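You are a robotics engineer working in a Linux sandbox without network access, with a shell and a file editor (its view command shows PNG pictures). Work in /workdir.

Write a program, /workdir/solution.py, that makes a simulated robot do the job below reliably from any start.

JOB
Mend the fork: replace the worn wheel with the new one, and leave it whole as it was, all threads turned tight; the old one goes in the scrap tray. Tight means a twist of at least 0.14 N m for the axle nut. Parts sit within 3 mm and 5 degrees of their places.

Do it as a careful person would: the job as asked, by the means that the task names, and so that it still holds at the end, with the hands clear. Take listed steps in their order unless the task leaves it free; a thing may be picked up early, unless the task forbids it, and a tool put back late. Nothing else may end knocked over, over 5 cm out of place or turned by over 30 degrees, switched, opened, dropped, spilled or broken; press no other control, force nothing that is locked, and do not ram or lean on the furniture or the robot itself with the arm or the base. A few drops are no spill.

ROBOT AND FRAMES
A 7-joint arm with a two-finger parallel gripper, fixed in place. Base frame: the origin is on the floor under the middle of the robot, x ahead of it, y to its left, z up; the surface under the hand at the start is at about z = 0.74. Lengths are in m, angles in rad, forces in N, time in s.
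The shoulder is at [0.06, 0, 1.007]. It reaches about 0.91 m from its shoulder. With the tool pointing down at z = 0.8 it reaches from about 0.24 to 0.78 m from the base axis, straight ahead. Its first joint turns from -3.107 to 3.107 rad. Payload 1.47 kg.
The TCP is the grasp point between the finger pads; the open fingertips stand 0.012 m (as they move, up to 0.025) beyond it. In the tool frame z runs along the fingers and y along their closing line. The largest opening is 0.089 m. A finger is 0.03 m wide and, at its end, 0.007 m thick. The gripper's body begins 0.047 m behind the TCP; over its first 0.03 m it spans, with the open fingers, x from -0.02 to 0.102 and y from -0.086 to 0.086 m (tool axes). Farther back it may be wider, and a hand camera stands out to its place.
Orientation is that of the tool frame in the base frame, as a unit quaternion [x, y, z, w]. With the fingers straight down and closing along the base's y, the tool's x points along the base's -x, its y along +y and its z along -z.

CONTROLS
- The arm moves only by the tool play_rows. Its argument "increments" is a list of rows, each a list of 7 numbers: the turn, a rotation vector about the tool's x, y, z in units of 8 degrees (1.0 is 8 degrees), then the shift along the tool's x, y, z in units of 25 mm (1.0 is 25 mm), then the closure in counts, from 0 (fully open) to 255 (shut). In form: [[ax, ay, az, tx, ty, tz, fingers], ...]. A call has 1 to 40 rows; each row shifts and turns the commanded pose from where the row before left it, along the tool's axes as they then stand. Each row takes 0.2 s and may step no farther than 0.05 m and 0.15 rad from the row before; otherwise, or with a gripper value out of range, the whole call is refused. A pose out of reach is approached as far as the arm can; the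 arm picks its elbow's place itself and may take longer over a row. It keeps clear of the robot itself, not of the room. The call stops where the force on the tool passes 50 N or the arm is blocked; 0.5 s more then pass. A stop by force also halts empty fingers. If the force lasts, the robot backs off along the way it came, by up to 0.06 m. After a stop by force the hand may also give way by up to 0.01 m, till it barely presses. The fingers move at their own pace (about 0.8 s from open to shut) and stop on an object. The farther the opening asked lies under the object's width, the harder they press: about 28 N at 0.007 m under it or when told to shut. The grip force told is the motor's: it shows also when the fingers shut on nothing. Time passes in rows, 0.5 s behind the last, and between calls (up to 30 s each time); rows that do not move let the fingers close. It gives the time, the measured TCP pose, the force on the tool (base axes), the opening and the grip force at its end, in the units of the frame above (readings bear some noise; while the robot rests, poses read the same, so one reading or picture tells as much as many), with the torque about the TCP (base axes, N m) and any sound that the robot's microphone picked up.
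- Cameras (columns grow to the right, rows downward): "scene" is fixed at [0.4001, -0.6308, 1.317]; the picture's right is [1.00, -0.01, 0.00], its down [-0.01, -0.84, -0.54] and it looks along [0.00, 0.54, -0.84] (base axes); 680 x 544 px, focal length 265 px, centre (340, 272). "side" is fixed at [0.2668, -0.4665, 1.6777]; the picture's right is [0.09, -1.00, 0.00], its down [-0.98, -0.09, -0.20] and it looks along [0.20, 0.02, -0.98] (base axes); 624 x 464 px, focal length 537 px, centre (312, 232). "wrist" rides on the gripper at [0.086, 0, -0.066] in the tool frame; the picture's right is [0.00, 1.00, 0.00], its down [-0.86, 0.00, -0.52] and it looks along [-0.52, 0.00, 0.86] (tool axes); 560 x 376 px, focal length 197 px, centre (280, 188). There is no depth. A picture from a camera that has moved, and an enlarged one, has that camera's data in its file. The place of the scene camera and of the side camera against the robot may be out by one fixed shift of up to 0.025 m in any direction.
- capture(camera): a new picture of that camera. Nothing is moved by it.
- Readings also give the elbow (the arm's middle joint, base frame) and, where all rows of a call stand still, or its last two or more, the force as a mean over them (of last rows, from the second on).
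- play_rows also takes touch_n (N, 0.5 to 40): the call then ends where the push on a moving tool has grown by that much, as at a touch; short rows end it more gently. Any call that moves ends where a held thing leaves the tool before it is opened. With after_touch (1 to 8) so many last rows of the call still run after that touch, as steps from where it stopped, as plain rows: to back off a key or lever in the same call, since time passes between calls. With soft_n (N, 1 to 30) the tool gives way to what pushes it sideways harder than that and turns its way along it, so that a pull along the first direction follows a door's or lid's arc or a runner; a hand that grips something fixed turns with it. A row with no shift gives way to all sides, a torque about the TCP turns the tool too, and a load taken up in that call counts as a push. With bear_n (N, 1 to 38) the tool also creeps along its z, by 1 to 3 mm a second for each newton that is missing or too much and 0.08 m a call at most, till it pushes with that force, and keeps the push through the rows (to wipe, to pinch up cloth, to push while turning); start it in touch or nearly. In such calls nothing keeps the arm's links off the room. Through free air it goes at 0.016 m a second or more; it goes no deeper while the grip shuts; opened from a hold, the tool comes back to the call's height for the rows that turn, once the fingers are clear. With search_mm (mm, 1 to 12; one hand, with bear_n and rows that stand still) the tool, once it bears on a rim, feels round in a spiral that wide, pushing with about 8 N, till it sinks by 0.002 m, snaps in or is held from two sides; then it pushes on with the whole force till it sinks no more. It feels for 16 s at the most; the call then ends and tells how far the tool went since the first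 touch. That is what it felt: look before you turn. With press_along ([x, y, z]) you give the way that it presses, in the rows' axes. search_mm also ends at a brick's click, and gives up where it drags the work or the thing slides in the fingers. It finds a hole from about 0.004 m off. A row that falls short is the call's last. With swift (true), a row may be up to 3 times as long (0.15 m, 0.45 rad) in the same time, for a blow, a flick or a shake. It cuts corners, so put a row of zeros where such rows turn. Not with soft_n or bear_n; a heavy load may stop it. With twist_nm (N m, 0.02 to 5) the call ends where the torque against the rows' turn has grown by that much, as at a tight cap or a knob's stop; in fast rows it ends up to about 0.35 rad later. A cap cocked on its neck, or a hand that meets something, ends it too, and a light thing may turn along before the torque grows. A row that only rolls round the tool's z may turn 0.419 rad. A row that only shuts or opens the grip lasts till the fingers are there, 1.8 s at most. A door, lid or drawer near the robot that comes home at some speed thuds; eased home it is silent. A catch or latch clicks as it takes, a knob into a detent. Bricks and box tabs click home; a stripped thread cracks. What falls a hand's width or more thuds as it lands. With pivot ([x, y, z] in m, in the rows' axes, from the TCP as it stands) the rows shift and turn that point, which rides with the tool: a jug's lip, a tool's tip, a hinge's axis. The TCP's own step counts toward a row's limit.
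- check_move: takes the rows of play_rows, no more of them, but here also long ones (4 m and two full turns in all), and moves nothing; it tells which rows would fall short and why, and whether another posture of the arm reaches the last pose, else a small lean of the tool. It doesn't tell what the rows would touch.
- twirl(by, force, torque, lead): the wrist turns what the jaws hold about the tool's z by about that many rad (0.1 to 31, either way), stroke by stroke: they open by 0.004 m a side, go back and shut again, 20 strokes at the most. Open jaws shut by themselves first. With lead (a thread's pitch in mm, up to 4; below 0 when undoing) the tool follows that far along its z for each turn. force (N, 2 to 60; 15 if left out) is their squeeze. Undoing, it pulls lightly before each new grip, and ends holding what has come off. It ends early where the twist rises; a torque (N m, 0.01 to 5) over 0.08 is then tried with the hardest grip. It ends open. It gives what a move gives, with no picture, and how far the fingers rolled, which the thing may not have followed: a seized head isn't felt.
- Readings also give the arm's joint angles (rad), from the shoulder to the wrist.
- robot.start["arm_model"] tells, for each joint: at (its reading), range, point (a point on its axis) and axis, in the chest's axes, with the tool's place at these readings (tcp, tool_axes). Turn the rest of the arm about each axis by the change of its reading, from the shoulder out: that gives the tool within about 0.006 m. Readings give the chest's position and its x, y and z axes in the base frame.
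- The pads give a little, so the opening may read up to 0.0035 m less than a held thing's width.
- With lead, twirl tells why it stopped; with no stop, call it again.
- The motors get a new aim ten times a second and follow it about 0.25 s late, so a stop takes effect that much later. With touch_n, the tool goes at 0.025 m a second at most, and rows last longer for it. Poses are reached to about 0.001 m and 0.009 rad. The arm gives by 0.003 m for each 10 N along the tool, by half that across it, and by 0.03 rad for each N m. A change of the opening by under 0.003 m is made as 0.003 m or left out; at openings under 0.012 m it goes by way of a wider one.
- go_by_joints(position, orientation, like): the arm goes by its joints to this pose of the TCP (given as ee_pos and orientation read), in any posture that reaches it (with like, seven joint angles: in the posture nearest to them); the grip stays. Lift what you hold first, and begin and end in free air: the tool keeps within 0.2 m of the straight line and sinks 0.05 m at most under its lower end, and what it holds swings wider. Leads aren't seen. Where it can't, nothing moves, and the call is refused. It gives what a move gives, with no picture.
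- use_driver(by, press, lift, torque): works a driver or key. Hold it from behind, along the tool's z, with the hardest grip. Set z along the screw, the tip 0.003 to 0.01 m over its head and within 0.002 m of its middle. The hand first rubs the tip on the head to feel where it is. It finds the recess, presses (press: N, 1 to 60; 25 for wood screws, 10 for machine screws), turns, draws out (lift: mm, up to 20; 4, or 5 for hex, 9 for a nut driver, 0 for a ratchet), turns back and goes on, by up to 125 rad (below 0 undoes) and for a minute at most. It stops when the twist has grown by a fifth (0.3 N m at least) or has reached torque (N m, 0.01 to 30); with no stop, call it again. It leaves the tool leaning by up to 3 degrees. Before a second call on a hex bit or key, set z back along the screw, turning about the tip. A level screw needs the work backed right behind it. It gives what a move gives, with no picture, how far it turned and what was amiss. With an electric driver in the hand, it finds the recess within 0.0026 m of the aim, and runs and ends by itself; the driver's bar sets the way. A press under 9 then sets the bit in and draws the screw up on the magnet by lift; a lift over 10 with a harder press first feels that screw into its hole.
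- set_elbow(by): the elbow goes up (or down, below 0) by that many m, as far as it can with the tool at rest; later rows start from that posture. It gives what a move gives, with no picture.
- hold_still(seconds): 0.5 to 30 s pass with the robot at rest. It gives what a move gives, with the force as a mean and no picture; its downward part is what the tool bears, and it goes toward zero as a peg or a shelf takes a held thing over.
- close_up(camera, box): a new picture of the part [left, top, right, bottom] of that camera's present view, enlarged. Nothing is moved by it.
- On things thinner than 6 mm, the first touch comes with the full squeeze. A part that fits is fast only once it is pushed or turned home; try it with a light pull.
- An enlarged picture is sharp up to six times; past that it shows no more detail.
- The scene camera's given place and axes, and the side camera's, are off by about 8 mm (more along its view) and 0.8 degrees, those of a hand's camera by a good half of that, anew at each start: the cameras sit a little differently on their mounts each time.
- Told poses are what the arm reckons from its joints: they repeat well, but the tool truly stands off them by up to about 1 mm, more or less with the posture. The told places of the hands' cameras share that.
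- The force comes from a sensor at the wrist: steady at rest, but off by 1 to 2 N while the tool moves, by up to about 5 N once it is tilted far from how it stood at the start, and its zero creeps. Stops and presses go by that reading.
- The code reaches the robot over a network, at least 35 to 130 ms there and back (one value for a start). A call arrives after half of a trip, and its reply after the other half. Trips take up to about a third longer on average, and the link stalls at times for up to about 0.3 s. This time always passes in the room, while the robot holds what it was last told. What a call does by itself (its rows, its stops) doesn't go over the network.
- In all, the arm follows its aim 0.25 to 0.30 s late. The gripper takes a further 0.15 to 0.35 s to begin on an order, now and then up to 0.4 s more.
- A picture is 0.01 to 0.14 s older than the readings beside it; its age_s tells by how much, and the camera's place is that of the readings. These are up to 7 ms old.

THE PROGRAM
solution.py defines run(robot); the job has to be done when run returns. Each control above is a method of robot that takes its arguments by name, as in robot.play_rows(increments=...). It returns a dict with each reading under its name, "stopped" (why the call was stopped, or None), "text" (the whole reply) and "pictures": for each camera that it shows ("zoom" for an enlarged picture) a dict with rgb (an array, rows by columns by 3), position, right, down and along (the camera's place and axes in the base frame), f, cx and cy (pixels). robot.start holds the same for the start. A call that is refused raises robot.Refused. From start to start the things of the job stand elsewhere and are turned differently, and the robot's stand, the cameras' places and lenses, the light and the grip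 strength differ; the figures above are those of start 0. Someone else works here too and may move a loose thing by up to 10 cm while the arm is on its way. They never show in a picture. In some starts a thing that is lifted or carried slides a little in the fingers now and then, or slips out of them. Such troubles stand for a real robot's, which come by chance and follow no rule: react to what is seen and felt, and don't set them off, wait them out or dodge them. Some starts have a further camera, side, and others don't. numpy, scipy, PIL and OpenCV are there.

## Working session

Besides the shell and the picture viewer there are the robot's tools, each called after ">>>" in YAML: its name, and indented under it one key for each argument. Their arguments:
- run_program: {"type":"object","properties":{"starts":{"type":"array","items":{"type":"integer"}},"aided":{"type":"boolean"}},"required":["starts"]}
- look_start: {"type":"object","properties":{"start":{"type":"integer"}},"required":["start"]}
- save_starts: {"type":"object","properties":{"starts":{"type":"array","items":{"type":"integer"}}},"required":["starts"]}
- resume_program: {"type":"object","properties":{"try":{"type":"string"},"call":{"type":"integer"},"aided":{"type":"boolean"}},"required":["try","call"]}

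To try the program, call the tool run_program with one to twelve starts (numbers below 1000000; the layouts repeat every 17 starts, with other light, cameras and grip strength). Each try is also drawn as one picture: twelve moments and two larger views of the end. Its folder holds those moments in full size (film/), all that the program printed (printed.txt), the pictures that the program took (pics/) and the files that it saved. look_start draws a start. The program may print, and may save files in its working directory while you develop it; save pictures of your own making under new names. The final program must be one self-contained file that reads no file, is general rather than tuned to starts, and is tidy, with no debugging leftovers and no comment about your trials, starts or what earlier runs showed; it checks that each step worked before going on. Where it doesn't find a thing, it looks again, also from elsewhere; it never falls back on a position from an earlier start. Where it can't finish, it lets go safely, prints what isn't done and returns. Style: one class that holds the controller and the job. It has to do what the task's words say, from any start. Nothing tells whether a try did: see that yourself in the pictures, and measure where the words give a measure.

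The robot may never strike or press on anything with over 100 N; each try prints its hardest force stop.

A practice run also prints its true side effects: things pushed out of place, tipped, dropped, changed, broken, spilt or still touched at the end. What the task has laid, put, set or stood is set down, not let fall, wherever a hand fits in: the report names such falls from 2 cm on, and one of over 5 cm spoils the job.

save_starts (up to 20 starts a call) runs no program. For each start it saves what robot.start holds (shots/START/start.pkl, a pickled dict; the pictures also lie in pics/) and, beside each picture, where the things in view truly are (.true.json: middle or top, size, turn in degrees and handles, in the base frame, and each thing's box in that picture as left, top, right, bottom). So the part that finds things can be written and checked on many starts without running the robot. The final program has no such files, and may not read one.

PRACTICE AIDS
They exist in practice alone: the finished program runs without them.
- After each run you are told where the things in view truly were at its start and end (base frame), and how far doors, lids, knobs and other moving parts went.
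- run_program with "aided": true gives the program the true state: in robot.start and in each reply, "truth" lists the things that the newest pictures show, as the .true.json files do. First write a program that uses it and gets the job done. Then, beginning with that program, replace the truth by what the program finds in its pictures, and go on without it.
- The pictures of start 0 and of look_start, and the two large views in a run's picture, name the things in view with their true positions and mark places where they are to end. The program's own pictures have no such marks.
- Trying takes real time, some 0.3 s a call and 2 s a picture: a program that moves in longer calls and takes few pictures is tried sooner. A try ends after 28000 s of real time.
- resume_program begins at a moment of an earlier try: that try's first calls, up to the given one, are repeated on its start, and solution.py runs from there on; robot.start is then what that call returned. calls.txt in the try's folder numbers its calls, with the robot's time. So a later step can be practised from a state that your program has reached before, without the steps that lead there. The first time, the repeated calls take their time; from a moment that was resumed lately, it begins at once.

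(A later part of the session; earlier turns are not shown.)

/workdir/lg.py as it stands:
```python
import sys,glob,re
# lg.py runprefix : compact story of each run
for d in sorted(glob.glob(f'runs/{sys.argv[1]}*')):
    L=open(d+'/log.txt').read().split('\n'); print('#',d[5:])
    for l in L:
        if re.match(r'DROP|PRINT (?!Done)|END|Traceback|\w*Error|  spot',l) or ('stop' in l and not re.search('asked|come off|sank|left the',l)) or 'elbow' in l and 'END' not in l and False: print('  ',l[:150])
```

>>> run_program:
  starts: [58,59,60,61,62,63,64,65]
  aided: true

```text
start 58: the program ran to its end; ended at 767 s after 263 calls; force stops 0; side effects: none; picture: runs/023_start58/film.png
truly, at the start (base frame, m): new wheel middle [0.37, 0.482, 0.757], turned -19.0 degrees; red fork leg middle [0.52, 0.458, 0.812], turned -90.0 degrees; axle nut middle [0.52, 0.48, 0.824], turned -90.0 degrees; worn wheel middle [0.52, 0.48, 0.789], turned -90.0 degrees; scrap tray top [0.524, 0.275, 0.744], turned -116.0 degrees; teal camp t-shirt middle [0.5, -0.248, 0.766], its own corners (two of the hem, then the upper outer ends) [[0.445, -0.271, 0.746], [0.47, -0.224, 0.742], [0.509, -0.282, 0.741], [0.498, -0.102, 0.747]], the middle of its top edge [0.539, -0.21, 0.742], 20% lying open; scrap tray middle [0.524, 0.275, 0.754], turned -116.0 degrees
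truly, at the end (base frame, m): new wheel middle [0.52, 0.48, 0.789], turned -83.0 degrees; red fork leg middle [0.52, 0.458, 0.812], turned -90.0 degrees; axle nut middle [0.52, 0.48, 0.824], turned -94.0 degrees; worn wheel middle [0.526, 0.274, 0.761], turned 97.0 degrees; scrap tray top [0.524, 0.275, 0.744], turned -116.0 degrees; scrap tray middle [0.524, 0.275, 0.754], turned -116.0 degrees; fork leaflet middle [0.783, 0.464, 0.873], turned -91.0 degrees
Trying again: the axle nut slipped out of the fingers.
Trying again: the axle nut slipped out of the fingers.
Trying again: the axle nut slipped out of the fingers.
Trying again: the fork leg slipped out of the fingers.
Done: the new wheel is fitted, the nut is home and tight, and the worn wheel lies in the tray.

start 59: the program ran to its end; ended at 785 s after 271 calls; force stops 0; side effects: none; picture: runs/023_start59/film.png
truly, at the start (base frame, m): new wheel middle [0.257, 0.345, 0.757], turned 131.0 degrees; red fork leg middle [0.468, 0.338, 0.812], turned -45.0 degrees; axle nut middle [0.453, 0.354, 0.824], turned -45.0 degrees; worn wheel middle [0.453, 0.354, 0.789], turned -45.0 degrees; scrap tray top [0.607, 0.202, 0.744], turned -45.0 degrees
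truly, at the end (base frame, m): new wheel middle [0.453, 0.353, 0.789], turned 55.0 degrees; red fork leg middle [0.468, 0.338, 0.812], turned -45.0 degrees; axle nut middle [0.453, 0.354, 0.824], turned 99.0 degrees; worn wheel middle [0.608, 0.202, 0.761], turned -45.0 degrees; scrap tray top [0.608, 0.203, 0.744], turned -45.0 degrees; scrap tray middle [0.608, 0.203, 0.754], turned -45.0 degrees; fork leaflet middle [0.765, 0.5, 0.873], turned -46.0 degrees
Trying again: the fork leg slipped out of the fingers.
Trying again: the fork leg slipped out of the fingers.
Trying again: the fork leg slipped out of the fingers.
Trying again: the fork leg slipped out of the fingers.
Trying again: the fork leg slipped out of the fingers.
Trying again: the fork leg slipped out of the fingers.
Done: the new wheel is fitted, the nut is home and tight, and the worn wheel lies in the tray.

start 60: the program ran to its end; ended at 917 s after 335 calls; force stops 0; side effects: none; picture: runs/023_start60/film.png
truly, at the start (base frame, m): new wheel middle [0.361, -0.262, 0.757], turned 125.0 degrees; red fork leg middle [0.47, -0.392, 0.812], turned -90.0 degrees; axle nut middle [0.47, -0.37, 0.824], turned -90.0 degrees; worn wheel middle [0.47, -0.37, 0.789], turned -90.0 degrees; scrap tray top [0.558, -0.556, 0.744], turned -67.0 degrees; roller bearing middle [0.445, -0.02, 0.744], turned 71.0 degrees; shaft nut middle [0.36, -0.015, 0.747], turned -90.0 degrees; orange star wheel middle [0.495, 0.055, 0.747], turned 2.0 degrees; belt pulley middle [0.375, 0.065, 0.748], turned -90.0 degrees; roller shaft middle [0.46, 0.18, 0.83], turned -90.0 degrees
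truly, at the end (base frame, m): new wheel middle [0.47, -0.37, 0.789], turned 175.0 degrees; red fork leg middle [0.47, -0.392, 0.812], turned -90.0 degrees; axle nut middle [0.47, -0.37, 0.824], turned 62.0 degrees; worn wheel middle [0.563, -0.562, 0.761], turned 22.0 degrees; scrap tray top [0.56, -0.559, 0.744], turned -67.0 degrees; scrap tray middle [0.56, -0.559, 0.754], turned -67.0 degrees; fork leaflet middle [0.805, -0.436, 0.873], turned -91.0 degrees
Trying again: the axle nut slipped out of the fingers.
Trying again: the worn wheel slipped out of the fingers.
Trying again: the worn wheel slipped out of the fingers.
Done: the new wheel is fitted, the nut is home and tight, and the worn wheel lies in the tray.

start 61: the program ran to its end; ended at 415 s after 145 calls; force stops 0; side effects: none; picture: runs/023_start61/film.png
truly, at the start (base frame, m): new wheel middle [0.312, 0.526, 0.757], turned 164.0 degrees; red fork leg middle [0.47, 0.408, 0.812], turned -90.0 degrees; axle nut middle [0.47, 0.43, 0.824], turned -90.0 degrees; worn wheel middle [0.47, 0.43, 0.789], turned -90.0 degrees; scrap tray top [0.409, 0.226, 0.744], turned -103.0 degrees
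truly, at the end (base frame, m): new wheel middle [0.409, 0.226, 0.761], turned 143.0 degrees; red fork leg middle [0.319, 0.392, 0.745], turned -90.0 degrees; axle nut middle [0.471, 0.541, 0.747], turned -98.0 degrees; worn wheel middle [0.47, 0.43, 0.789], turned -91.0 degrees; scrap tray top [0.409, 0.226, 0.744], turned -103.0 degrees; scrap tray middle [0.409, 0.226, 0.754], turned -103.0 degrees; fork leaflet middle [0.692, 0.297, 0.873], turned -80.0 degrees
Trying again: the worn wheel slipped out of the fingers.
Stopped: the new wheel was not found. Not done: fit the new wheel; put the fork leg back; screw the axle nut tight; check the tray and clear the hand.

start 62: the program ran to its end; ended at 629 s after 205 calls; force stops 0; side effects: none; picture: runs/023_start62/film.png
truly, at the start (base frame, m): new wheel middle [0.159, 0.579, 0.757], turned -13.0 degrees; red fork leg middle [0.327, 0.55, 0.812], turned -45.0 degrees; axle nut middle [0.311, 0.566, 0.824], turned -45.0 degrees; worn wheel middle [0.311, 0.566, 0.789], turned -45.0 degrees; scrap tray top [0.449, 0.386, 0.744], turned -77.0 degrees
truly, at the end (base frame, m): new wheel middle [0.311, 0.566, 0.789], turned 118.0 degrees; red fork leg middle [0.327, 0.55, 0.812], turned -45.0 degrees; axle nut middle [0.311, 0.566, 0.824], turned -55.0 degrees; worn wheel middle [0.449, 0.386, 0.761], turned -47.0 degrees; scrap tray top [0.45, 0.386, 0.744], turned -77.0 degrees; scrap tray middle [0.45, 0.386, 0.754], turned -77.0 degrees; fork leaflet middle [0.549, 0.738, 0.873], turned -59.0 degrees
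Trying again: the new wheel slipped out of the fingers.
Done: the new wheel is fitted, the nut is home and tight, and the worn wheel lies in the tray.

start 63: the program ran to its end; ended at 686 s after 295 calls; force stops 0; side effects: none; picture: runs/023_start63/film.png
truly, at the start (base frame, m): new wheel middle [0.448, -0.337, 0.757], turned 153.0 degrees; red fork leg middle [0.52, -0.492, 0.812], turned -90.0 degrees; axle nut middle [0.52, -0.47, 0.824], turned -90.0 degrees; worn wheel middle [0.52, -0.47, 0.789], turned -90.0 degrees; scrap tray top [0.399, -0.631, 0.744], turned -58.0 degrees; shaft nut middle [0.41, -0.115, 0.747], turned -90.0 degrees
truly, at the end (base frame, m): new wheel middle [0.606, -1.06, 0.778], turned 116.0 degrees; red fork leg middle [0.384, -0.451, 0.745], turned 90.0 degrees; axle nut middle [0.551, -0.359, 0.747], turned 42.0 degrees; worn wheel middle [0.398, -0.632, 0.761], turned -88.0 degrees; scrap tray top [0.399, -0.631, 0.744], turned -58.0 degrees; scrap tray middle [0.399, -0.631, 0.754], turned -58.0 degrees; fork leaflet middle [0.784, -0.534, 0.873], turned -108.0 degrees
Trying again: the fork leg slipped out of the fingers.
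Trying again: the fork leg slipped out of the fingers.
Trying again: the new wheel slipped out of the fingers.
Trying again: the new wheel slipped out of the fingers.
Trying again: the new wheel slipped out of the fingers.
Stopped: the new wheel was not found. Not done: fit the new wheel; put the fork leg back; screw the axle nut tight; check the tray and clear the hand.

start 64: the program ran to its end; ended at 819 s after 198 calls; force stops 0; side effects: none; picture: runs/023_start64/film.png
truly, at the start (base frame, m): new wheel middle [0.551, 0.223, 0.757], turned 42.0 degrees; red fork leg middle [0.716, 0.161, 0.812], turned -45.0 degrees; axle nut middle [0.7, 0.177, 0.824], turned -45.0 degrees; worn wheel middle [0.7, 0.177, 0.789], turned -45.0 degrees; scrap tray top [0.742, -0.041, 0.744], turned -59.0 degrees
truly, at the end (base frame, m): new wheel middle [0.7, 0.177, 0.789], turned 134.0 degrees; red fork leg middle [0.716, 0.162, 0.812], turned -45.0 degrees; axle nut middle [0.7, 0.177, 0.824], turned -11.0 degrees; worn wheel middle [0.742, -0.042, 0.761], turned -30.0 degrees; scrap tray top [0.742, -0.041, 0.744], turned -59.0 degrees; scrap tray middle [0.742, -0.041, 0.754], turned -59.0 degrees
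Trying again: the fork leg slipped out of the fingers.
Done: the new wheel is fitted, the nut is home and tight, and the worn wheel lies in the tray.

start 65: the program ran to its end; ended at 796 s after 296 calls; force stops 0; side effects: sf bald was dropped, not set down; picture: runs/023_start65/film.png
truly, at the start (base frame, m): new wheel middle [0.312, 0.4, 0.757], turned -118.0 degrees; red fork leg middle [0.47, 0.408, 0.812], turned -90.0 degrees; axle nut middle [0.47, 0.43, 0.824], turned -90.0 degrees; worn wheel middle [0.47, 0.43, 0.789], turned -90.0 degrees; scrap tray top [0.504, 0.249, 0.744], turned -73.0 degrees
truly, at the end (base frame, m): new wheel middle [0.47, 0.43, 0.789], turned 153.0 degrees; red fork leg middle [0.47, 0.408, 0.812], turned -89.0 degrees; axle nut middle [0.47, 0.43, 0.824], turned -72.0 degrees; worn wheel middle [0.503, 0.249, 0.761], turned 1.0 degrees; scrap tray top [0.504, 0.249, 0.744], turned -73.0 degrees; scrap tray middle [0.504, 0.249, 0.754], turned -73.0 degrees; fork leaflet middle [0.714, 0.357, 0.873], turned -88.0 degrees
Trying again: the fork leg slipped out of the fingers.
Trying again: the worn wheel slipped out of the fingers.
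Trying again: the worn wheel slipped out of the fingers.
Trying again: the fork leg slipped out of the fingers.
Trying again: the fork leg slipped out of the fingers.
Done: the new wheel is fitted, the nut is home and tight, and the worn wheel lies in the tray.
```

```bash
cd /workdir && python lg.py 023
```

```text
# 023_start58
   DROP 31 axle nut from [ -94.7 -105.4  111.7] to [ -92.3 -137.8    7. ] tilt 180
   PRINT Trying again: the axle nut slipped out of the fingers.
     spot 36 [ -91.1 -136.5   13.1] y-89.7 t180.0 cpu0.8
   PRINT Trying again: the axle nut slipped out of the fingers.
     spot 52 [ 89.1 -70.2   0.7] y90.3 t0.0 cpu4.0
   DROP 64 axle nut from [ 89.6 -80.3 121.5] to [ 92.4 -82.8   7. ] tilt 0
   PRINT Trying again: the axle nut slipped out of the fingers.
     spot 69 [ 93.8 -81.3   0.7] y90.3 t0.0 cpu3.3
   DROP 123 fork leg from [ 23.5  -0.1 125.5] to [21.  -1.2 72. ] tilt 1
   PRINT Trying again: the fork leg slipped out of the fingers.
     spot 128 [ 1.8 -0.4 68.8] y-0.0 t4.1 cpu14.9
   END 263 766.6 42.419722289 elbow 1.0491
# 023_start59
   DROP 51 fork leg from [  10.4 -134.4  135.1] to [  10.5 -132.8   17.6] tilt 90
   PRINT Trying again: the fork leg slipped out of the fingers.
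     spot 56 [  -9.6 -128.7   17.9] y3.7 t90.0 cpu0.4
   DROP 68 fork leg from [  12.2 -135.4   89.9] to [  40.8 -100.9    4.6] tilt 180
   PRINT Trying again: the fork leg slipped out of the fingers.
     spot 73 [  20.5 -106.4    0. ] y16.3 t0.0 cpu5.9
   PRINT Trying again: the fork leg slipped out of the fingers.
     spot 88 [  20.3 -107.1    0. ] y15.6 t0.0 cpu6.7
   DROP 101 fork leg from [   9.5 -135.1  171.1] to [   4.1 -144.9    4.6] tilt 180
   PRINT Trying again: the fork leg slipped out of the fingers.
     spot 106 [ -15.9 -138.7    0. ] y-15.2 t0.0 cpu1.0
   PRINT Trying again: the fork leg slipped out of the fingers.
     spot 194 [ -14.5 -136.4    0. ] y-0.6 t0.0 cpu1.0
   PRINT Trying again: the fork leg slipped out of the fingers.
     spot 209 [ -20.3 -124.2    0. ] y-4.6 t0.0 cpu2.0
   END 271 785.0 31.688074082 elbow 1.186
# 023_start60
   DROP 32 axle nut from [-108.5   15.5   57.8] to [-108.6   12.7    7.4] tilt 0
   PRINT Trying again: the axle nut slipped out of the fingers.
     spot 37 [-107.7   11.9   -0. ] y-90.1 t0.0 cpu2.0
   DROP 111 worn wheel from [168.5  78.4 139.8] to [125.4  60.5  38.4] tilt 42
   PRINT Trying again: the worn wheel slipped out of the fingers.
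     spot 116 [135.   64.6  25.6] y-150.2 t42.6 cpu5.6
   DROP 155 worn wheel from [189.1  85.5 139.7] to [187.4  85.4  21.4] tilt 0
   PRINT Trying again: the worn wheel slipped out of the fingers.
     spot 159 [186.9  84.4   4.5] y89.9 t0.0 cpu4.0
     spot 215 [192.3  92.5   4.4] y-90.1 t0.0 cpu4.5
     spot 251 [ -83.7 -121.    -0. ] y-3.0 t0.0 cpu0.3
   END 335 916.7 34.946639887 elbow 1.042
# 023_start61
   DROP 68 worn wheel from [ -0.2   0.  110. ] to [ 0.1  0.4 48.8] tilt 0
   PRINT Trying again: the worn wheel slipped out of the fingers.
     spot 75 [ -95.4 -157.4    0. ] y90.3 t0.0 cpu10.2
     spot 105 None cpu0.0
     spot 107 None cpu0.1
     spot 109 None cpu0.1
     spot 114 None cpu0.3
     spot 116 None cpu0.1
     spot 118 None cpu0.1
     spot 123 None cpu0.2
     spot 125 None cpu0.1
     spot 127 None cpu0.1
     spot 131 None cpu0.1
     spot 133 None cpu0.0
     spot 135 None cpu0.0
     spot 138 None cpu0.2
     spot 141 None cpu0.2
     spot 144 None cpu0.2
   PRINT Stopped: the new wheel was not found. Not done: fit the new wheel; put the fork leg back; screw the axle nut tight; check the tray and clear the
   END 145 415.0 26.799447948 elbow 1.1251
# 023_start62
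     spot 98 [-163.4 -153.1   -0. ] y45.0 t0.0 cpu0.1
   DROP 113 new wheel from [  0.3  -0.6 114.1] to [ 0.8  0.1 48.8] tilt 0
   PRINT Trying again: the new wheel slipped out of the fingers.
     spot 118 [ 0.6  0.2 31.5] y45.0 t0.0 cpu1.6
   END 205 628.6 15.181733459 elbow 1.1288
# 023_start63
   DROP 53 fork leg from [ -19.7 -134.4   99.8] to [ -22.1 -153.4    5.5] tilt 0
   PRINT Trying again: the fork leg slipped out of the fingers.
     spot 58 [ -42.8 -160.8   -0. ] y16.7 t0.0 cpu0.6
   PRINT Trying again: the fork leg slipped out of the fingers.
     spot 74 [  13.3 -150.3   -0. ] y-178.6 t0.0 cpu0.6
   DROP 136 new wheel from [-35.9 -20.4 136. ] to [-59.6 -30.6  22.5] tilt 168
   PRINT Trying again: the new wheel slipped out of the fingers.
     spot 141 [-63.1 -31.8  38.5] y170.5 t167.5 cpu0.8
     spot 169 [-141.8  -71.1   37.8] y179.7 t90.0 cpu0.5
   DROP 183 new wheel from [-139.7  -75.1  170.3] to [-114.9 -229.8   38.5] tilt 90
   PRINT Trying again: the new wheel slipped out of the fingers.
     spot 189 [ -98.8 -234.3   38.6] y-102.3 t90.0 cpu0.4
   PRINT Trying again: the new wheel slipped out of the fingers.
     spot 214 None cpu5.4
     spot 220 None cpu1.1
     spot 226 None cpu1.2
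     spot 233 None cpu7.5
     spot 239 None cpu1.2
     spot 245 None cpu1.0
     spot 252 None cpu2.3
     spot 258 None cpu0.7
     spot 264 None cpu1.9
     spot 266 None cpu0.0
     spot 272 None cpu0.6
     spot 278 None cpu1.8
     spot 285 None cpu1.6
     spot 292 None cpu1.6
     spot 294 None cpu0.1
   PRINT Stopped: the new wheel was not found. Not done: fit the new wheel; put the fork leg back; screw the axle nut tight; check the tray and clear the
   END 295 685.8 61.498738274 elbow 1.084
# 023_start64
       stop 27 twirl None it turns too hard, or the strokes slip, at about 0.29 N m [0.7004, 0.1757, 0.8525] [0.5, -0.3, 0.5]
       stop 29 twirl None it turns too hard, or the strokes slip, at about 0.29 N m [0.6999, 0.1759, 0.8549] [0.7, -0.2, 0.6]
   DROP 56 fork leg from [ 24.1   0.8 111.8] to [21.3  0.3 71.8] tilt 1
   PRINT Trying again: the fork leg slipped out of the fingers.
     spot 61 [ 1.8 -0.1 69.9] y0.3 t4.2 cpu16.9
   DROP 152 fork leg from [23.8 -0.2 93.2] to [20.6  1.  71.8] tilt 1
   END 198 819.1 31.136385902 elbow 1.0419
# 023_start65
   DROP 48 fork leg from [ 24.1  -0.2 134.9] to [21.7 -1.  72. ] tilt 1
   PRINT Trying again: the fork leg slipped out of the fingers.
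     spot 53 [ 2.1  0.2 69.1] y-0.3 t3.9 cpu15.4
   DROP 89 worn wheel from [185.6  34.4 140.7] to [186.4  33.5  21. ] tilt 0
   PRINT Trying again: the worn wheel slipped out of the fingers.
     spot 93 [187.6  33.9   4.3] y-89.5 t0.0 cpu5.8
   DROP 105 worn wheel from [187.8  35.3  87.3] to [187.4  33.5  21. ] tilt 0
   PRINT Trying again: the worn wheel slipped out of the fingers.
     spot 110 [187.9  34.1   4.4] y-89.5 t0.0 cpu5.4
   PRINT Trying again: the fork leg slipped out of the fingers.
     spot 200 None cpu1.3
     spot 204 [-114.1 -113.7    0. ] y0.0 t0.0 cpu2.0
   PRINT Trying again: the fork leg slipped out of the fingers.
     spot 219 [-113.4 -118.1   -0. ] y7.3 t0.0 cpu1.1
     spot 256 [-96.2 -73.7  -0. ] y90.5 t0.0 cpu0.3
   END 296 796.5 48.592838249 elbow 1.1279
```

```bash
cd /workdir && sed -n '/DROP 68/,/transfer worn/p' runs/023_start59/log.txt | cut -c1-170; echo ......;  sed -n '/transfer fork leg mount/,/transfer axle nut screw/p' runs/023_start59/log.txt | cut -c1-170
```

```text
DROP 68 fork leg from [  12.2 -135.4   89.9] to [  40.8 -100.9    4.6] tilt 180
PRINT Trying again: the fork leg slipped out of the fingers.
  measure 73 fork leg q0.98 [  20.5 -106.4    0. ] y16.3 t0.0 err [0.8 0.7 0.4] true tilt 180
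  spot 73 [  20.5 -106.4    0. ] y16.3 t0.0 cpu5.9
  choose_grasp 73 [  38.9 -101.    29.1] y-163.7 t168.7 0.0360 cpu0.0
  measure 78 fork leg q1.00 [  19.7 -106.7    0. ] y16.3 t0.0 err [-0.   0.4  0.4] true tilt 180
  measure 80 fork leg q1.00 [  19.5 -106.5    0. ] y16.3 t0.0 err [-0.2  0.6  0.4] true tilt 180
  inhand 82 q1.00 [-3.8 -0.4 -3.5] t10.7 0.036 F [0.2, 0.3, 0.7] err [ 0.5  0.4 -0.3] true tilt 180
    stop 83 play_rows 15 stopped in row 21: the held thing left the tool; the commanded pose is now the measured one [0.4077, 0.2562, 0.8719] [0.0, 0.0, 0.6]
PRINT Trying again: the fork leg slipped out of the fingers.
  measure 88 fork leg q0.98 [  20.3 -107.1    0. ] y15.6 t0.0 err [1.4 0.5 0.4] true tilt 180
  spot 88 [  20.3 -107.1    0. ] y15.6 t0.0 cpu6.7
  choose_grasp 88 [  38.8 -102.    29.1] y-164.4 t168.7 0.0360 cpu0.0
  measure 93 fork leg q1.00 [  19.1 -106.8    0. ] y15.6 t0.0 err [0.2 0.7 0.4] true tilt 180
  measure 95 fork leg q1.00 [  18.9 -106.8    0. ] y15.6 t0.0 err [0.  0.8 0.4] true tilt 180
  inhand 97 q1.00 [-4.3 -0.7 -3.2] t10.9 0.036 F [0.1, 0.5, 0.7] err [ 0.2  0.3 -0.2] true tilt 180
  parking_pose 98 [  -9.7 -135.6   -0. ] y-0.3 t0.0 cpu0.3
DROP 101 fork leg from [   9.5 -135.1  171.1] to [   4.1 -144.9    4.6] tilt 180
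PRINT Trying again: the fork leg slipped out of the fingers.
  measure 106 fork leg q0.97 [ -15.9 -138.7    0. ] y-15.2 t0.0 err [1.3 0.4 0.4] true tilt 180
  spot 106 [ -15.9 -138.7    0. ] y-15.2 t0.0 cpu1.0
  choose_grasp 106 [   7.3 -145.    26.7] y164.8 t180.0 0.0360 cpu0.0
  measure 111 fork leg q0.99 [ -16.7 -138.7    0. ] y-15.2 t0.0 err [0.4 0.4 0.4] true tilt 180
  measure 113 fork leg q0.99 [ -17.  -138.4    0. ] y-15.3 t0.0 err [0.1 0.7 0.4] true tilt 180
  inhand 115 q0.98 [ 0.3 -0.3 -0.6] t0.3 0.036 F [0.3, 0.5, 0.7] err [ 0.8  0.6 -0.3] true tilt 180
  parking_pose 116 [ -14.3 -135.2   -0. ] y-0.4 t0.0 cpu0.4
  inhand 118 q0.98 [ 0.1 -0.3 -0.7] t0.5 0.036 F [-0.1, 0.5, -0.2] err [0.5 0.3 0.1] true tilt 179
  inhand 120 q0.99 [ 0.2 -0.5 -0.5] t0.4 0.036 F [0.0, -0.1, 0.0] err [ 0.1  0.4 -0.6] true tilt 179
  lower 121 -0.2 off [-0.2 -1.1] [0.0, 0.2, 0.7]
== 123 443s transfer worn wheel scrap
......
== 176 516s transfer fork leg mount
  measure 179 fork leg q0.98 [ -14.  -136.3    0. ] y-0.3 t0.0 err [0.3 0.6 0.4] true tilt 180
  choose_grasp 179 [   9.9 -136.5   26.7] y179.7 t180.0 0.0360 cpu0.0
  measure 184 fork leg q0.99 [ -14.7 -136.5    0. ] y-0.3 t0.0 err [-0.3  0.5  0.4] true tilt 180
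  measure 186 fork leg q0.99 [ -14.7 -136.2    0. ] y-0.3 t0.0 err [-0.3  0.7  0.4] true tilt 180
  inhand 188 q0.99 [ 0.4 -0.4 -0.4] t0.4 0.036 F [-0.1, 0.1, 0.8] err [-0.4  0.4 -0.3] true tilt 180
    stop 189 play_rows 15 stopped in row 5: the held thing left the tool; the commanded pose is now the measured one [0.3626, 0.251, 0.7894] [-0.1, 0.1, 0.7]
PRINT Trying again: the fork leg slipped out of the fingers.
  measure 194 fork leg q0.97 [ -14.5 -136.4    0. ] y-0.6 t0.0 err [0.6 1.2 0.4] true tilt 180
  spot 194 [ -14.5 -136.4    0. ] y-0.6 t0.0 cpu1.0
  choose_grasp 194 [   9.5 -136.6   26.7] y179.4 t180.0 0.0360 cpu0.0
  measure 199 fork leg q0.98 [ -15.3 -136.7    0. ] y-0.6 t0.0 err [-0.2  0.9  0.4] true tilt 180
  measure 201 fork leg q0.99 [ -15.2 -136.8    0. ] y-0.6 t0.0 err [-0.2  0.8  0.4] true tilt 180
  inhand 203 q1.00 [-0.4 -0.5  0.2] t0.2 0.036 F [0.0, 0.3, 0.8] err [-0.   1.1 -0.1] true tilt 180
    stop 204 play_rows 15 stopped in row 22: the held thing left the tool; the commanded pose is now the measured one [0.3612, 0.2514, 0.8702] [-0.1, 0.0, 0.6]
PRINT Trying again: the fork leg slipped out of the fingers.
  measure 209 fork leg q0.97 [ -20.3 -124.2    0. ] y-4.6 t0.0 err [1.1 1.2 0.4] true tilt 180
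  spot 209 [ -20.3 -124.2    0. ] y-4.6 t0.0 cpu2.0
  choose_grasp 209 [   3.6 -126.1   26.7] y175.4 t180.0 0.0360 cpu0.0
  measure 214 fork leg q0.99 [ -21.1 -124.3    0. ] y-4.7 t0.0 err [0.3 1.1 0.4] true tilt 180
  measure 216 fork leg q0.99 [ -21.2 -124.3    0. ] y-4.7 t0.0 err [0.2 1.1 0.4] true tilt 180
  inhand 218 q0.98 [ 0.4 -0.3 -0.4] t0.3 0.036 F [0.1, 0.2, 0.4] err [-0.4  0.7 -0.4] true tilt 180
  inhand 221 q0.99 [ 0.9 -0.6 -0.1] t0.3 0.036 F [0.0, 0.3, 0.2] err [-0.4  0.9  0.5] true tilt 179
  inhand 223 q0.99 [ 0.8 -0.6  0.2] t0.4 0.036 F [0.0, 0.1, 0.3] err [-0.8  0.3 -0.4] true tilt 179
    stop 225 play_rows 6 stopped in row 16: the force on the tool changed by as much as was asked; the commanded pose now lies on the r [0.4706, 0.3375, 0.8337] [-0.2, -0
  lower 225 -0.4 off [-0.2  0.3] [-0.2, -0.5, 1.0]
  measure 228 fork leg q0.89 [-0.2  0.6 67. ] y-0.0 t0.0 err [-0.4  1.1  0.4] true tilt 179
== 228 581s transfer axle nut screw_on
```

```bash
cd /workdir && sed -n '/transfer worn/,/transfer new/p' runs/023_start65/log.txt | cut -c1-170; echo ......;  sed -n '/transfer fork leg mount/,/transfer axle nut screw/p' runs/023_start65/log.txt | cut -c1-170
```

```text
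== 70 317s transfer worn wheel scrap
  measure 73 worn wheel q0.83 [ 0.2 -0.2 32. ] y0.0 t0.0 err [0.5 0.9 0.5] true tilt 0
  choose_grasp 73 [ 0.2 -0.2 52.9] y-180.0 t180.0 0.0756 cpu0.0
  measure 78 worn wheel q0.77 [ 0.1 -0.  31.9] y0.0 t0.0 err [0.3 1.1 0.4] true tilt 0
  measure 80 worn wheel q0.75 [-0.4  0.2 32.1] y0.0 t0.0 err [-0.1  1.3  0.6] true tilt 0
  inhand 82 q0.75 [0.3 0.4 0.6] t0.4 0.0756 F [0.5, 0.0, 0.2] err [0.2 1.  0.6] true tilt 0
  measure 86 scrap tray q0.71 [181.6  35.1   0.7] y-163.3 t0.0 err [1.2 0.7 0.7] true tilt 0
DROP 89 worn wheel from [185.6  34.4 140.7] to [186.4  33.5  21. ] tilt 0
PRINT Trying again: the worn wheel slipped out of the fingers.
  measure 93 worn wheel q0.98 [187.6  33.9   4.3] y-89.5 t0.0 err [1.2 0.4 0.8] true tilt 0
  spot 93 [187.6  33.9   4.3] y-89.5 t0.0 cpu5.8
  choose_grasp 93 [189.2  35.   25.9] y-143.6 t168.8 0.0756 cpu0.1
  measure 98 worn wheel q0.95 [187.2  34.1   4.7] y-89.5 t0.0 err [0.8 0.6 1.2] true tilt 0
  measure 100 worn wheel q0.93 [187.   34.1   4.6] y-89.5 t0.0 err [0.6 0.6 1.1] true tilt 0
  inhand 102 q0.92 [-1.2 -2.  -1.5] t11.8 0.0756 F [0.4, -0.1, 0.1] err [0.1 1.1 1.1] true tilt 0
DROP 105 worn wheel from [187.8  35.3  87.3] to [187.4  33.5  21. ] tilt 0
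PRINT Trying again: the worn wheel slipped out of the fingers.
  measure 110 worn wheel q0.97 [187.9  34.1   4.4] y-89.5 t0.0 err [0.5 0.6 0.9] true tilt 0
  spot 110 [187.9  34.1   4.4] y-89.5 t0.0 cpu5.4
  choose_grasp 110 [189.3  35.4  26. ] y-134.1 t168.8 0.0756 cpu0.1
  measure 115 worn wheel q0.95 [187.7  34.2   4.6] y-89.5 t0.0 err [0.2 0.7 1.1] true tilt 0
  measure 117 worn wheel q0.93 [187.5  33.8   4.6] y-89.5 t0.0 err [0.  0.3 1.1] true tilt 0
  inhand 119 q0.91 [-1.1 -1.1 -0.8] t11.9 0.0756 F [0.3, 0.4, 0.1] err [0.3 1.  1.1] true tilt 0
  parking_pose 120 [ 173.4 -150.    -0. ] y-135.4 t0.0 cpu0.4
  inhand 122 q0.92 [-0.8 -1.6 -1. ] t11.6 0.0756 F [0.3, 0.2, -1.8] err [0.2 0.9 0.4] true tilt 1
  inhand 124 q0.90 [-1.1 -1.5 -1.1] t11.8 0.0756 F [0.4, -0.1, -1.7] err [0.5 0.6 0.3] true tilt 0
  lower 125 0.3 off [ 0.3 -0.5] [-0.1, -0.2, -0.4]
  measure 131 worn wheel q0.98 [ 173.4 -150.2    0.2] y-135.1 t0.0 err [0.4 0.4 0.7] true tilt 0
  choose_grasp 131 [ 173.4 -150.2   21.1] y-176.3 t180.0 0.0756 cpu0.1
  measure 136 worn wheel q0.91 [ 173.  -149.9    0.3] y-135.1 t0.0 err [-0.1  0.7  0.8] true tilt 0
  measure 138 worn wheel q0.86 [ 173.3 -149.6    0.5] y-135.1 t0.0 err [0.2 1.  1. ] true tilt 0
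  inhand 140 q0.86 [ 0.4 -0.4 -0.5] t0.4 0.0756 F [0.0, -0.7, 0.5] err [-0.2  1.5 -0.4] true tilt 0
  measure 144 scrap tray q0.69 [181.1  34.9   0.5] y-163.4 t0.0 err [0.7 0.4 0.5] true tilt 0
  inhand 147 q0.85 [-1.  -0.4 -0.5] t0.2 0.0756 F [0.6, -0.2, -1.5] err [1.2 0.5 0.7] true tilt 1
  inhand 149 q0.85 [-0.9 -0.2 -0.1] t0.3 0.0756 F [0.5, -0.1, -1.4] err [1.7 1.2 0.8] true tilt 1
  measure 150 scrap tray q0.63 [181.5  35.3   0.6] y-163.3 t0.0 err [1.1 0.8 0.6] true tilt 0
  lower 151 1.2 off [-0.1 -0.2] [0.4, -0.2, -1.4]
  measure 156 scrap tray q0.98 [181.5  35.    0.5] y-163.3 t0.0 err [1.1 0.6 0.5] true tilt 0
  measure 158 worn wheel q0.98 [181.5  34.1   4.3] y27.4 t0.0 err [1.1 0.7 0.8] true tilt 0
  is_scrapped 158 True cpu0.1
== 158 454s transfer new wheel mount
......
== 179 490s transfer fork leg mount
  measure 182 fork leg q0.97 [-117.4 -120.    -0. ] y-0.5 t0.0 err [0.9 0.9 0. ] true tilt 0
  choose_grasp 182 [ -93.4 -120.1   26.7] y179.5 t180.0 0.0360 cpu0.0
  measure 187 fork leg q0.98 [-118.1 -119.7   -0. ] y-0.6 t0.0 err [0.1 1.1 0. ] true tilt 0
  measure 189 fork leg q0.97 [-117.9 -119.8    0. ] y-0.5 t0.0 err [0.3 1.  0. ] true tilt 0
  inhand 191 q0.98 [-0.1  0.7  0.5] t0.5 0.0361 F [0.3, -0.2, 0.4] err [ 0.5  0.6 -0.1] true tilt 0
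    stop 193 play_rows None stopped in row 3: the held thing left the tool; the commanded pose is now the measured one [0.3995, 0.4772, 0.8744] [0.7, -0.1, 0.1]
PRINT Trying again: the fork leg slipped out of the fingers.
  spot 200 None cpu1.3
  measure 204 fork leg q0.87 [-114.1 -113.7    0. ] y0.0 t0.0 err [-0.8  0.2  0. ] true tilt 0
  spot 204 [-114.1 -113.7    0. ] y0.0 t0.0 cpu2.0
  choose_grasp 204 [ -90.1 -113.7   26.7] y-180.0 t180.0 0.0360 cpu0.0
  measure 209 fork leg q0.99 [-113.  -113.1   -0. ] y0.0 t0.0 err [0.3 0.8 0. ] true tilt 0
  measure 211 fork leg q0.98 [-113.2 -113.1    0.2] y-0.0 t0.0 err [0.1 0.8 0.2] true tilt 0
  inhand 213 q0.98 [0.7 0.6 0.3] t0.2 0.0361 F [0.3, -0.2, 0.4] err [ 0.1  0.7 -0.1] true tilt 0
    stop 214 play_rows 15 stopped in row 8: the held thing left the tool; the commanded pose is now the measured one [0.3589, 0.5198, 0.8015] [0.4, -0.2, 0.2]
PRINT Trying again: the fork leg slipped out of the fingers.
  measure 219 fork leg q0.97 [-113.4 -118.1   -0. ] y7.3 t0.0 err [1.7 0.7 0. ] true tilt 0
  spot 219 [-113.4 -118.1   -0. ] y7.3 t0.0 cpu1.1
  choose_grasp 219 [ -89.6 -115.1   26.7] y-172.7 t180.0 0.0360 cpu0.0
  measure 224 fork leg q0.98 [-114.  -117.7   -0. ] y7.2 t0.0 err [1.1 1.  0. ] true tilt 0
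  measure 226 fork leg q0.99 [-114.  -117.7   -0. ] y7.3 t0.0 err [1.1 1.  0. ] true tilt 0
  inhand 228 q0.98 [-1.1  0.5  0.4] t0.1 0.0361 F [0.3, 0.0, 0.2] err [ 0.1  1.7 -0. ] true tilt 0
  inhand 231 q0.97 [-0.6  0.5  0.6] t0.1 0.0361 F [0.3, 0.0, -0.5] err [-0.   1.   0.4] true tilt 1
  inhand 233 q1.00 [-0.5  0.4  0.5] t0.2 0.0361 F [0.5, -0.1, -0.4] err [0.7 0.8 0.4] true tilt 0
    stop 235 play_rows 6 stopped in row 12: the force on the tool changed by as much as was asked; the commanded pose now lies on the r [0.4707, 0.4065, 0.8406] [0.4, 0.0
  lower 235 7.5 off [-0.4  0.2] [0.4, 0.0, -0.4]
    search 236 [-0.0003, -0.0006, -0.0008] [0.4705, 0.406, 0.8325] [2.1, 4.3, 5.9]
  inhand 237 q0.94 [-0.4  0.5  1.1] t0.3 0.0361 F [2.1, 4.3, 5.9] err [ 0.7  0.9 -0.1] true tilt 1
  measure 241 fork leg q0.90 [-0.1 -0.2 68. ] y0.8 t0.0 err [0.2 1.1 1. ] true tilt 1
== 241 582s transfer axle nut screw_on
```

```bash
cd /workdir && sed -n '/DROP 111/,/transfer axle nut screw/p' runs/023_start60/log.txt | cut -c1-160 | grep -v "inhand.*q0.[789]"; echo ......;  sed -n '9,20p' runs/023_start64/log.txt | cut -c1-170; sed -n '/transfer fork leg mount/,$p' runs/023_start64/log.txt | cut -c1-170 | tail -22
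```

```text
DROP 111 worn wheel from [168.5  78.4 139.8] to [125.4  60.5  38.4] tilt 42
PRINT Trying again: the worn wheel slipped out of the fingers.
  measure 116 worn wheel q0.90 [135.   64.6  25.6] y-150.2 t42.6 err [-1.3 -0.4  0.1] true tilt 42
  spot 116 [135.   64.6  25.6] y-150.2 t42.6 cpu5.6
  choose_grasp 116 [124.7  60.3  42.8] y22.9 t159.9 0.0756 cpu0.1
  measure 121 worn wheel q0.88 [135.1  64.8  26.6] y-150.3 t41.9 err [-1.1 -0.3  1.3] true tilt 42
  measure 123 worn wheel q0.85 [134.9  65.2  27. ] y-150.3 t41.5 err [-1.1  0.2  1.7] true tilt 42
  parking_pose 126 [ 163.2 -150.2    0.8] y5.2 t0.2 cpu0.4
  lower 131 0.1 off [-0.7  0.9] [-0.5, 0.8, 0.4]
  measure 137 worn wheel q0.98 [ 163.1 -150.4    0.5] y4.8 t0.0 err [-1.1  0.2  0.6] true tilt 0
  choose_grasp 137 [ 163.1 -150.4   21.4] y-179.9 t180.0 0.0756 cpu0.1
  measure 142 worn wheel q0.89 [ 163.  -150.1   -0. ] y4.8 t0.0 err [-1.1  0.5  0.1] true tilt 0
  measure 144 worn wheel q0.84 [ 162.3 -150.4    0.8] y4.8 t0.0 err [-1.9  0.1  0.9] true tilt 0
  measure 150 scrap tray q0.84 [190.8  89.4   0.2] y-156.8 t0.0 err [-0.7 -1.  -0.2] true tilt 0
DROP 155 worn wheel from [189.1  85.5 139.7] to [187.4  85.4  21.4] tilt 0
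PRINT Trying again: the worn wheel slipped out of the fingers.
  measure 159 worn wheel q0.95 [186.9  84.4   4.5] y89.9 t0.0 err [-0.5 -1.   0.6] true tilt 0
  spot 159 [186.9  84.4   4.5] y89.9 t0.0 cpu4.0
  choose_grasp 159 [185.   84.6  26.1] y-5.7 t168.7 0.0756 cpu0.1
  measure 167 worn wheel q0.94 [187.2  84.6   5.1] y89.9 t0.0 err [-0.3 -0.8  1.2] true tilt 0
  measure 169 worn wheel q0.92 [186.9  84.2   5.4] y89.9 t0.0 err [-0.5 -1.2  1.5] true tilt 0
  parking_pose 172 [187.8 -74.9  -0. ] y-84.5 t0.0 cpu0.3
  lower 177 0.8 off [ 0.2 -0. ] [-0.5, 0.6, 0.5]
  measure 183 worn wheel q0.99 [189.  -75.1   0.3] y-84.5 t0.0 err [-0.3 -0.5  0.4] true tilt 0
  choose_grasp 183 [189.  -75.1  21.2] y-118.6 t180.0 0.0756 cpu0.1
  measure 188 worn wheel q0.93 [188.7 -75.9   0.5] y-84.5 t0.0 err [-0.6 -1.3  0.6] true tilt 0
  measure 190 worn wheel q0.84 [188.5 -76.1   0.8] y-84.5 t0.0 err [-0.8 -1.5  0.9] true tilt 0
  measure 197 scrap tray q1.00 [190.2  90.5   1.4] y-156.5 t0.0 err [-0.3  0.1  1. ] true tilt 0
  measure 203 scrap tray q0.57 [190.2  90.6   0.9] y-156.8 t0.0 err [-0.3  0.2  0.5] true tilt 0
  lower 204 7.7 off [ 3.1 -3.3] [-0.1, -0.2, 0.3]
  measure 210 scrap tray q0.88 [190.1  89.    1. ] y-156.2 t0.0 err [-0.3 -1.4  0.6] true tilt 0
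  measure 215 worn wheel q0.94 [192.3  92.5   4.4] y-90.1 t0.0 err [-1.1 -0.9  0.5] true tilt 0
  spot 215 [192.3  92.5   4.4] y-90.1 t0.0 cpu4.5
  is_scrapped 215 True cpu4.6
== 215 588s transfer new wheel mount
  measure 217 new wheel q0.98 [-107.9 -109.    -0. ] y89.9 t0.0 err [-1.1 -0.7  0.1] true tilt 0
  choose_grasp 217 [-107.9 -109.    20.9] y130.4 t180.0 0.0756 cpu0.1
  measure 222 new wheel q0.91 [-108.2 -108.5    0.5] y89.9 t0.0 err [-1.5 -0.2  0.6] true tilt 0
  measure 224 new wheel q0.82 [-108.2 -108.1    0.5] y89.9 t0.0 err [-1.4  0.2  0.6] true tilt 0
    stop 233 play_rows 6 stopped in row 33: the force on the tool changed by as much as was asked; the commanded pose now lies on the r [0.4697, -0.3695, 0.7929
  lower 233 0.9 off [ 0.2 -0.1] [-1.0, 0.9, 0.5]
  measure 236 new wheel q0.85 [ 1.2  0.4 32.8] y-0.0 t0.0 err [-0.2 -0.2  0.9] true tilt 0
== 236 627s transfer fork leg mount
  measure 239 fork leg q0.98 [   3.4 -136.7   -0. ] y-0.4 t0.0 err [-0.8 -1.4 -0.4] true tilt 0
  choose_grasp 239 [  27.4 -136.8   26.7] y179.6 t180.0 0.0360 cpu0.0
  measure 244 fork leg q0.00 None 
  measure 248 fork leg q0.00 None 
  measure 251 fork leg q0.99 [ -83.7 -121.    -0. ] y-3.0 t0.0 err [-0.9 -0.8 -0.4] true tilt 0
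  spot 251 [ -83.7 -121.    -0. ] y-3.0 t0.0 cpu0.3
  choose_grasp 251 [ -64.5 -122.    29.1] y-3.0 t168.7 0.0360 cpu0.0
  measure 256 fork leg q1.00 [ -83.7 -121.3    0.1] y-3.0 t0.0 err [-0.9 -1.1 -0.3] true tilt 0
  measure 258 fork leg q0.99 [ -83.7 -121.2    0.2] y-3.0 t0.0 err [-1.  -1.  -0.2] true tilt 0
  inhand 260 q1.00 [-4.1 -0.  -1.7] t11.4 0.036 F [-0.5, 0.2, 0.3] err [-1.  -1.  -0.3] true tilt 0
  parking_pose 262 [  29.9 -135.1    0. ] y179.8 t0.0 cpu0.4
  inhand 266 q1.00 [-4.6  0.  -2.2] t11.5 0.036 F [-0.5, 0.5, -0.1] err [-1.6 -0.4 -0.2] true tilt 0
  lower 267 0.0 off [-0.3 -0.2] [-0.3, 0.6, 0.6]
  measure 273 fork leg q1.00 [  30.8 -135.2   -0. ] y179.6 t0.0 err [-0.4 -0.7 -0.4] true tilt 0
  choose_grasp 273 [   6.8 -135.    26.7] y179.6 t180.0 0.0360 cpu0.0
  measure 278 fork leg q0.99 [  30.4 -135.    -0. ] y179.6 t0.0 err [-0.8 -0.4 -0.4] true tilt 0
  measure 280 fork leg q1.00 [  30.1 -135.3    0. ] y179.6 t0.0 err [-1.1 -0.7 -0.4] true tilt 0
  inhand 287 q1.00 [ 1.1 -0.4 -3.4] t2.1 0.036 F [-0.5, 0.4, -0.6] err [-0.7 -0.9 -0.3] true tilt 0
    stop 289 play_rows 6 stopped in row 17: the force on the tool changed by as much as was asked; the commanded pose now lies on the r [0.4702, -0.394, 0.8361]
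  lower 289 -0.6 off [0.3 0.5] [-0.4, 0.9, 0.7]
  measure 292 fork leg q0.83 [ 0.4  0.6 67. ] y-0.1 t0.0 err [-1.   0.  -0.4] true tilt 1
== 292 712s transfer axle nut screw_on
......
== 17 39s unscrew 
    twirl 21 -13.614 [0.7001, 0.1756, 0.8479] 0.0388 [0.0, 0.0, 0.6] [0.7, 0.177, 0.826]
    twirl 23 -12.566 [0.7002, 0.1755, 0.8497] 0.0388 [0.2, -0.2, 0.5] [0.7, 0.177, 0.829]
    twirl 25 -12.566 [0.7, 0.1757, 0.8525] 0.0388 [0.5, -0.3, 0.8] [0.7, 0.177, 0.831]
    stop 27 twirl None it turns too hard, or the strokes slip, at about 0.29 N m [0.7004, 0.1757, 0.8525] [0.5, -0.3, 0.5]
    twirl 27 -4.573 [0.7004, 0.1757, 0.8525] 0.0388 [0.5, -0.3, 0.5] [0.7, 0.177, 0.831]
    stop 29 twirl None it turns too hard, or the strokes slip, at about 0.29 N m [0.6999, 0.1759, 0.8549] [0.7, -0.2, 0.6]
    twirl 29 -5.637 [0.6999, 0.1759, 0.8549] 0.0388 [0.7, -0.2, 0.6] [0.7, 0.177, 0.831]
    twirl 31 -5.55 [0.7, 0.1756, 0.8558] 0.0388 [0.7, 0.0, 1.0] [0.7, 0.176, 0.831]
    stop 33 twirl None it has come off its thread and is still held [0.7011, 0.1753, 0.8592] [0.4, -0.1, 0.5]
    twirl 33 -4.538 [0.7011, 0.1753, 0.8592] 0.026 [0.4, -0.1, 0.5] [0.7, 0.176, 0.837]
== 33 437s transfer axle nut park
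== 155 615s transfer axle nut screw_on
  measure 158 axle nut q0.96 [-109.7   30.4    0.4] y180.0 t0.0 err [1.9 0.4 0.1] true tilt 0
  choose_grasp 158 [-109.7   30.4   27.7] y173.6 t180.0 0.0257 cpu0.1
  measure 163 axle nut q0.97 [-110.5   30.4    0.5] y180.0 t0.0 err [1.1 0.4 0.2] true tilt 0
  measure 165 axle nut q0.98 [-110.6   30.8    1. ] y180.0 t0.0 err [1.  0.8 0.7] true tilt 0
  inhand 167 q0.98 [ 0.2 -0.3 -0.4] t0.2 0.026 F [0.3, 0.2, 1.2] err [ 1.5 -0.5  0.2] true tilt 1
  inhand 170 q0.94 [ 0.2 -0.1 -0.5] t0.4 0.026 F [0.5, 0.1, 0.8] err [ 2.  -0.6  0.8] true tilt 1
  inhand 172 q0.95 [ 0.4 -0.1 -0.6] t0.4 0.026 F [0.4, 0.1, 0.5] err [1.5 0.1 0.5] true tilt 1
    stop 174 play_rows 6 stopped in row 8: the force on the tool changed by as much as was asked; the commanded pose now lies on the ro [0.7006, 0.1754, 0.8534] [0.8, -0.
  lower 174 1.1 off [-0.6  0.5] [0.8, -0.2, 1.5]
    twirl 176 20.246 [0.6996, 0.1753, 0.8486] 0.0388 [0.1, 0.4, 1.2] [0.7, 0.177, 0.827]
    twirl 178 15.708 [0.7005, 0.1765, 0.8453] 0.0388 [0.2, 0.6, 1.2] [0.7, 0.177, 0.824]
    stop 180 twirl None the twist at the wrist rose to the torque asked for [0.7007, 0.1756, 0.846] [0.1, 0.5, 1.5]
    twirl 180 1.449 [0.7007, 0.1756, 0.846] 0.0388 [0.1, 0.5, 1.5] [0.7, 0.177, 0.824]
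  twist_of_nut 186 0.2500 cpu0.0
  feel_nut 191 0.0002 cpu0.0
== 191 812s finish 
  measure 195 scrap tray q1.00 [ 183.6 -124.6    0.5] y165.2 t0.0 err [ 1.1 -0.4  0.7] true tilt 0
  measure 197 worn wheel q0.98 [ 184.6 -125.5    4.3] y15.2 t0.0 err [ 1.4 -0.5  1. ] true tilt 0
  is_scrapped 197 True cpu0.1
PRINT Done: the new wheel is fitted, the nut is home and tight, and the worn wheel lies in the tray.
END 198 819.1 31.136385902 elbow 1.0419
```

```bash
cd /workdir && sed -n '/measure 197/,/spot 215/p' runs/023_start60/log.txt | cut -c1-160; ls runs/023_start60/pics | sed -n '1,200p' | grep png | tr '\n' ' '
```

```text
  measure 197 scrap tray q1.00 [190.2  90.5   1.4] y-156.5 t0.0 err [-0.3  0.1  1. ] true tilt 0
  inhand 200 q0.86 [0.  0.5 0.5] t0.3 0.0756 F [-0.5, 0.2, -1.1] err [-0.4  0.3 -0.1] true tilt 12
  inhand 202 q0.85 [0.1 0.2 0.6] t0.3 0.0756 F [-0.3, 0.0, -1.2] err [-0.7 -0.   0.5] true tilt 10
  measure 203 scrap tray q0.57 [190.2  90.6   0.9] y-156.8 t0.0 err [-0.3  0.2  0.5] true tilt 0
  lower 204 7.7 off [ 3.1 -3.3] [-0.1, -0.2, 0.3]
  measure 210 scrap tray q0.88 [190.1  89.    1. ] y-156.2 t0.0 err [-0.3 -1.4  0.6] true tilt 0
  measure 215 worn wheel q0.94 [192.3  92.5   4.4] y-90.1 t0.0 err [-1.1 -0.9  0.5] true tilt 0
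  spot 215 [192.3  92.5   4.4] y-90.1 t0.0 cpu4.5
000_scene.png 000_side.png 000_wrist.png 003_wrist.png 004_zoom.png 008_zoom.png 010_zoom.png 013_zoom.png 016_zoom.png 039_zoom.png 045_wrist.png 046_zoom.png 047_zoom.png 053_zoom.png 055_zoom.png 057_zoom.png 060_zoom.png 063_zoom.png 069_zoom.png 074_zoom.png 076_zoom.png 078_zoom.png 082_zoom.png 084_zoom.png 090_zoom.png 096_zoom.png 098_zoom.png 100_zoom.png 103_zoom.png 105_zoom.png 112_zoom.png 117_zoom.png 119_zoom.png 121_zoom.png 129_wrist.png 130_zoom.png 131_zoom.png 132_zoom.png 137_zoom.png 139_zoom.png 141_zoom.png 145_zoom.png 147_zoom.png 154_zoom.png 160_zoom.png 162_zoom.png 164_zoom.png 168_zoom.png 176_wrist.png 177_zoom.png 178_zoom.png 186_zoom.png 188_zoom.png 190_zoom.png 194_zoom.png 196_zoom.png 203_zoom.png 209_zoom.png 211_zoom.png 213_zoom.png 218_zoom.png 221_zoom.png 223_zoom.png 224_zoom.png 232_zoom.png 235_wrist.png 236_zoom.png 237_zoom.png 239_zoom.png 244_zoom.png 246_zoom.png 248_zoom.png 252_zoom.png 254_zoom.png 259_zoom.png 262_zoom.png 267_zoom.png 271_zoom.png 272_wrist.png 273_zoom.png 274_zoom.png 280_zoom.png 282_zoom.png 284_zoom.png 288_zoom.png 290_zoom.png 298_zoom.png 303_zoom.png 305_zoom.png 307_zoom.png 310_zoom.png 312_zoom.png 317_zoom.png 321_zoom.png 326_zoom.png 328_zoom.png 330_zoom.png 333_zoom.png 335_zoom.png 360_zoom.png 
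```

```bash
cd /workdir && ls runs/023_start61/pics | grep png | tr '\n' ' ' | cut -c1-900; cat mont.py; python mont.py my/m.png 3 runs/023_start60/pics/129_wrist.png runs/023_start60/pics/132_zoom.png runs/023_start60/pics/139_zoom.png runs/023_start61/pics/07[5-9]_*.png runs/023_start61/pics/08[0-2]_*.png
```

```text
000_scene.png 000_side.png 000_wrist.png 004_wrist.png 005_zoom.png 009_zoom.png 012_zoom.png 014_zoom.png 017_zoom.png 037_zoom.png 039_zoom.png 046_zoom.png 051_zoom.png 053_zoom.png 055_zoom.png 059_zoom.png 061_zoom.png 068_zoom.png 073_zoom.png 075_zoom.png 077_zoom.png 084_wrist.png 085_zoom.png 086_zoom.png 087_zoom.png 088_zoom.png 094_zoom.png 096_zoom.png 098_zoom.png 102_zoom.png 106_zoom.png 108_zoom.png 109_zoom.png 115_zoom.png 117_zoom.png 120_zoom.png 121_wrist.png 123_wrist.png 125_wrist.png 128_wrist.png 129_zoom.png 130_zoom.png 132_wrist.png 134_wrist.png 138_wrist.png 139_zoom.png 140_zoom.png 142_wrist.png 144_wrist.png 146_wrist.png 147_zoom.png 148_zoom.png 150_wrist.png 152_wrist.png 155_wrist.png 156_zoom.png 158_wrist.png 159_zoom.png 161_wrist.png 162_zoom.png 
import sys,cv2,numpy as np
out=sys.argv[1]; cols=int(sys.argv[2]); fs=sys.argv[3:]
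ims=[cv2.imread(f) for f in fs]
h=max(i.shape[0] for i in ims); w=max(i.shape[1] for i in ims)
o=np.zeros((h*((len(ims)+cols-1)//cols),w*cols,3),np.uint8)
for k,(i,f) in enumerate(zip(ims,fs)):
    cv2.putText(i,'/'.join(f.split('/')[-2:])[:-4],(4,14),0,0.45,(0,255,0),1)
    o[k//cols*h:k//cols*h+i.shape[0],k%cols*w:k%cols*w+i.shape[1]]=i
cv2.imwrite(out,o)[ WARN:0@0.039] global loadsave.cpp:275 findDecoder imread_('runs/023_start61/pics/08[0-2]_*.png'): can't open/read file: check file path/integrity
Traceback (most recent call last):
  File "/workdir/mont.py", line 4, in <module>
    h=max(i.shape[0] for i in ims); w=max(i.shape[1] for i in ims)
  File "/workdir/mont.py", line 4, in <genexpr>
    h=max(i.shape[0] for i in ims); w=max(i.shape[1] for i in ims)
          ^^^^^^^
AttributeError: 'NoneType' object has no attribute 'shape'
```

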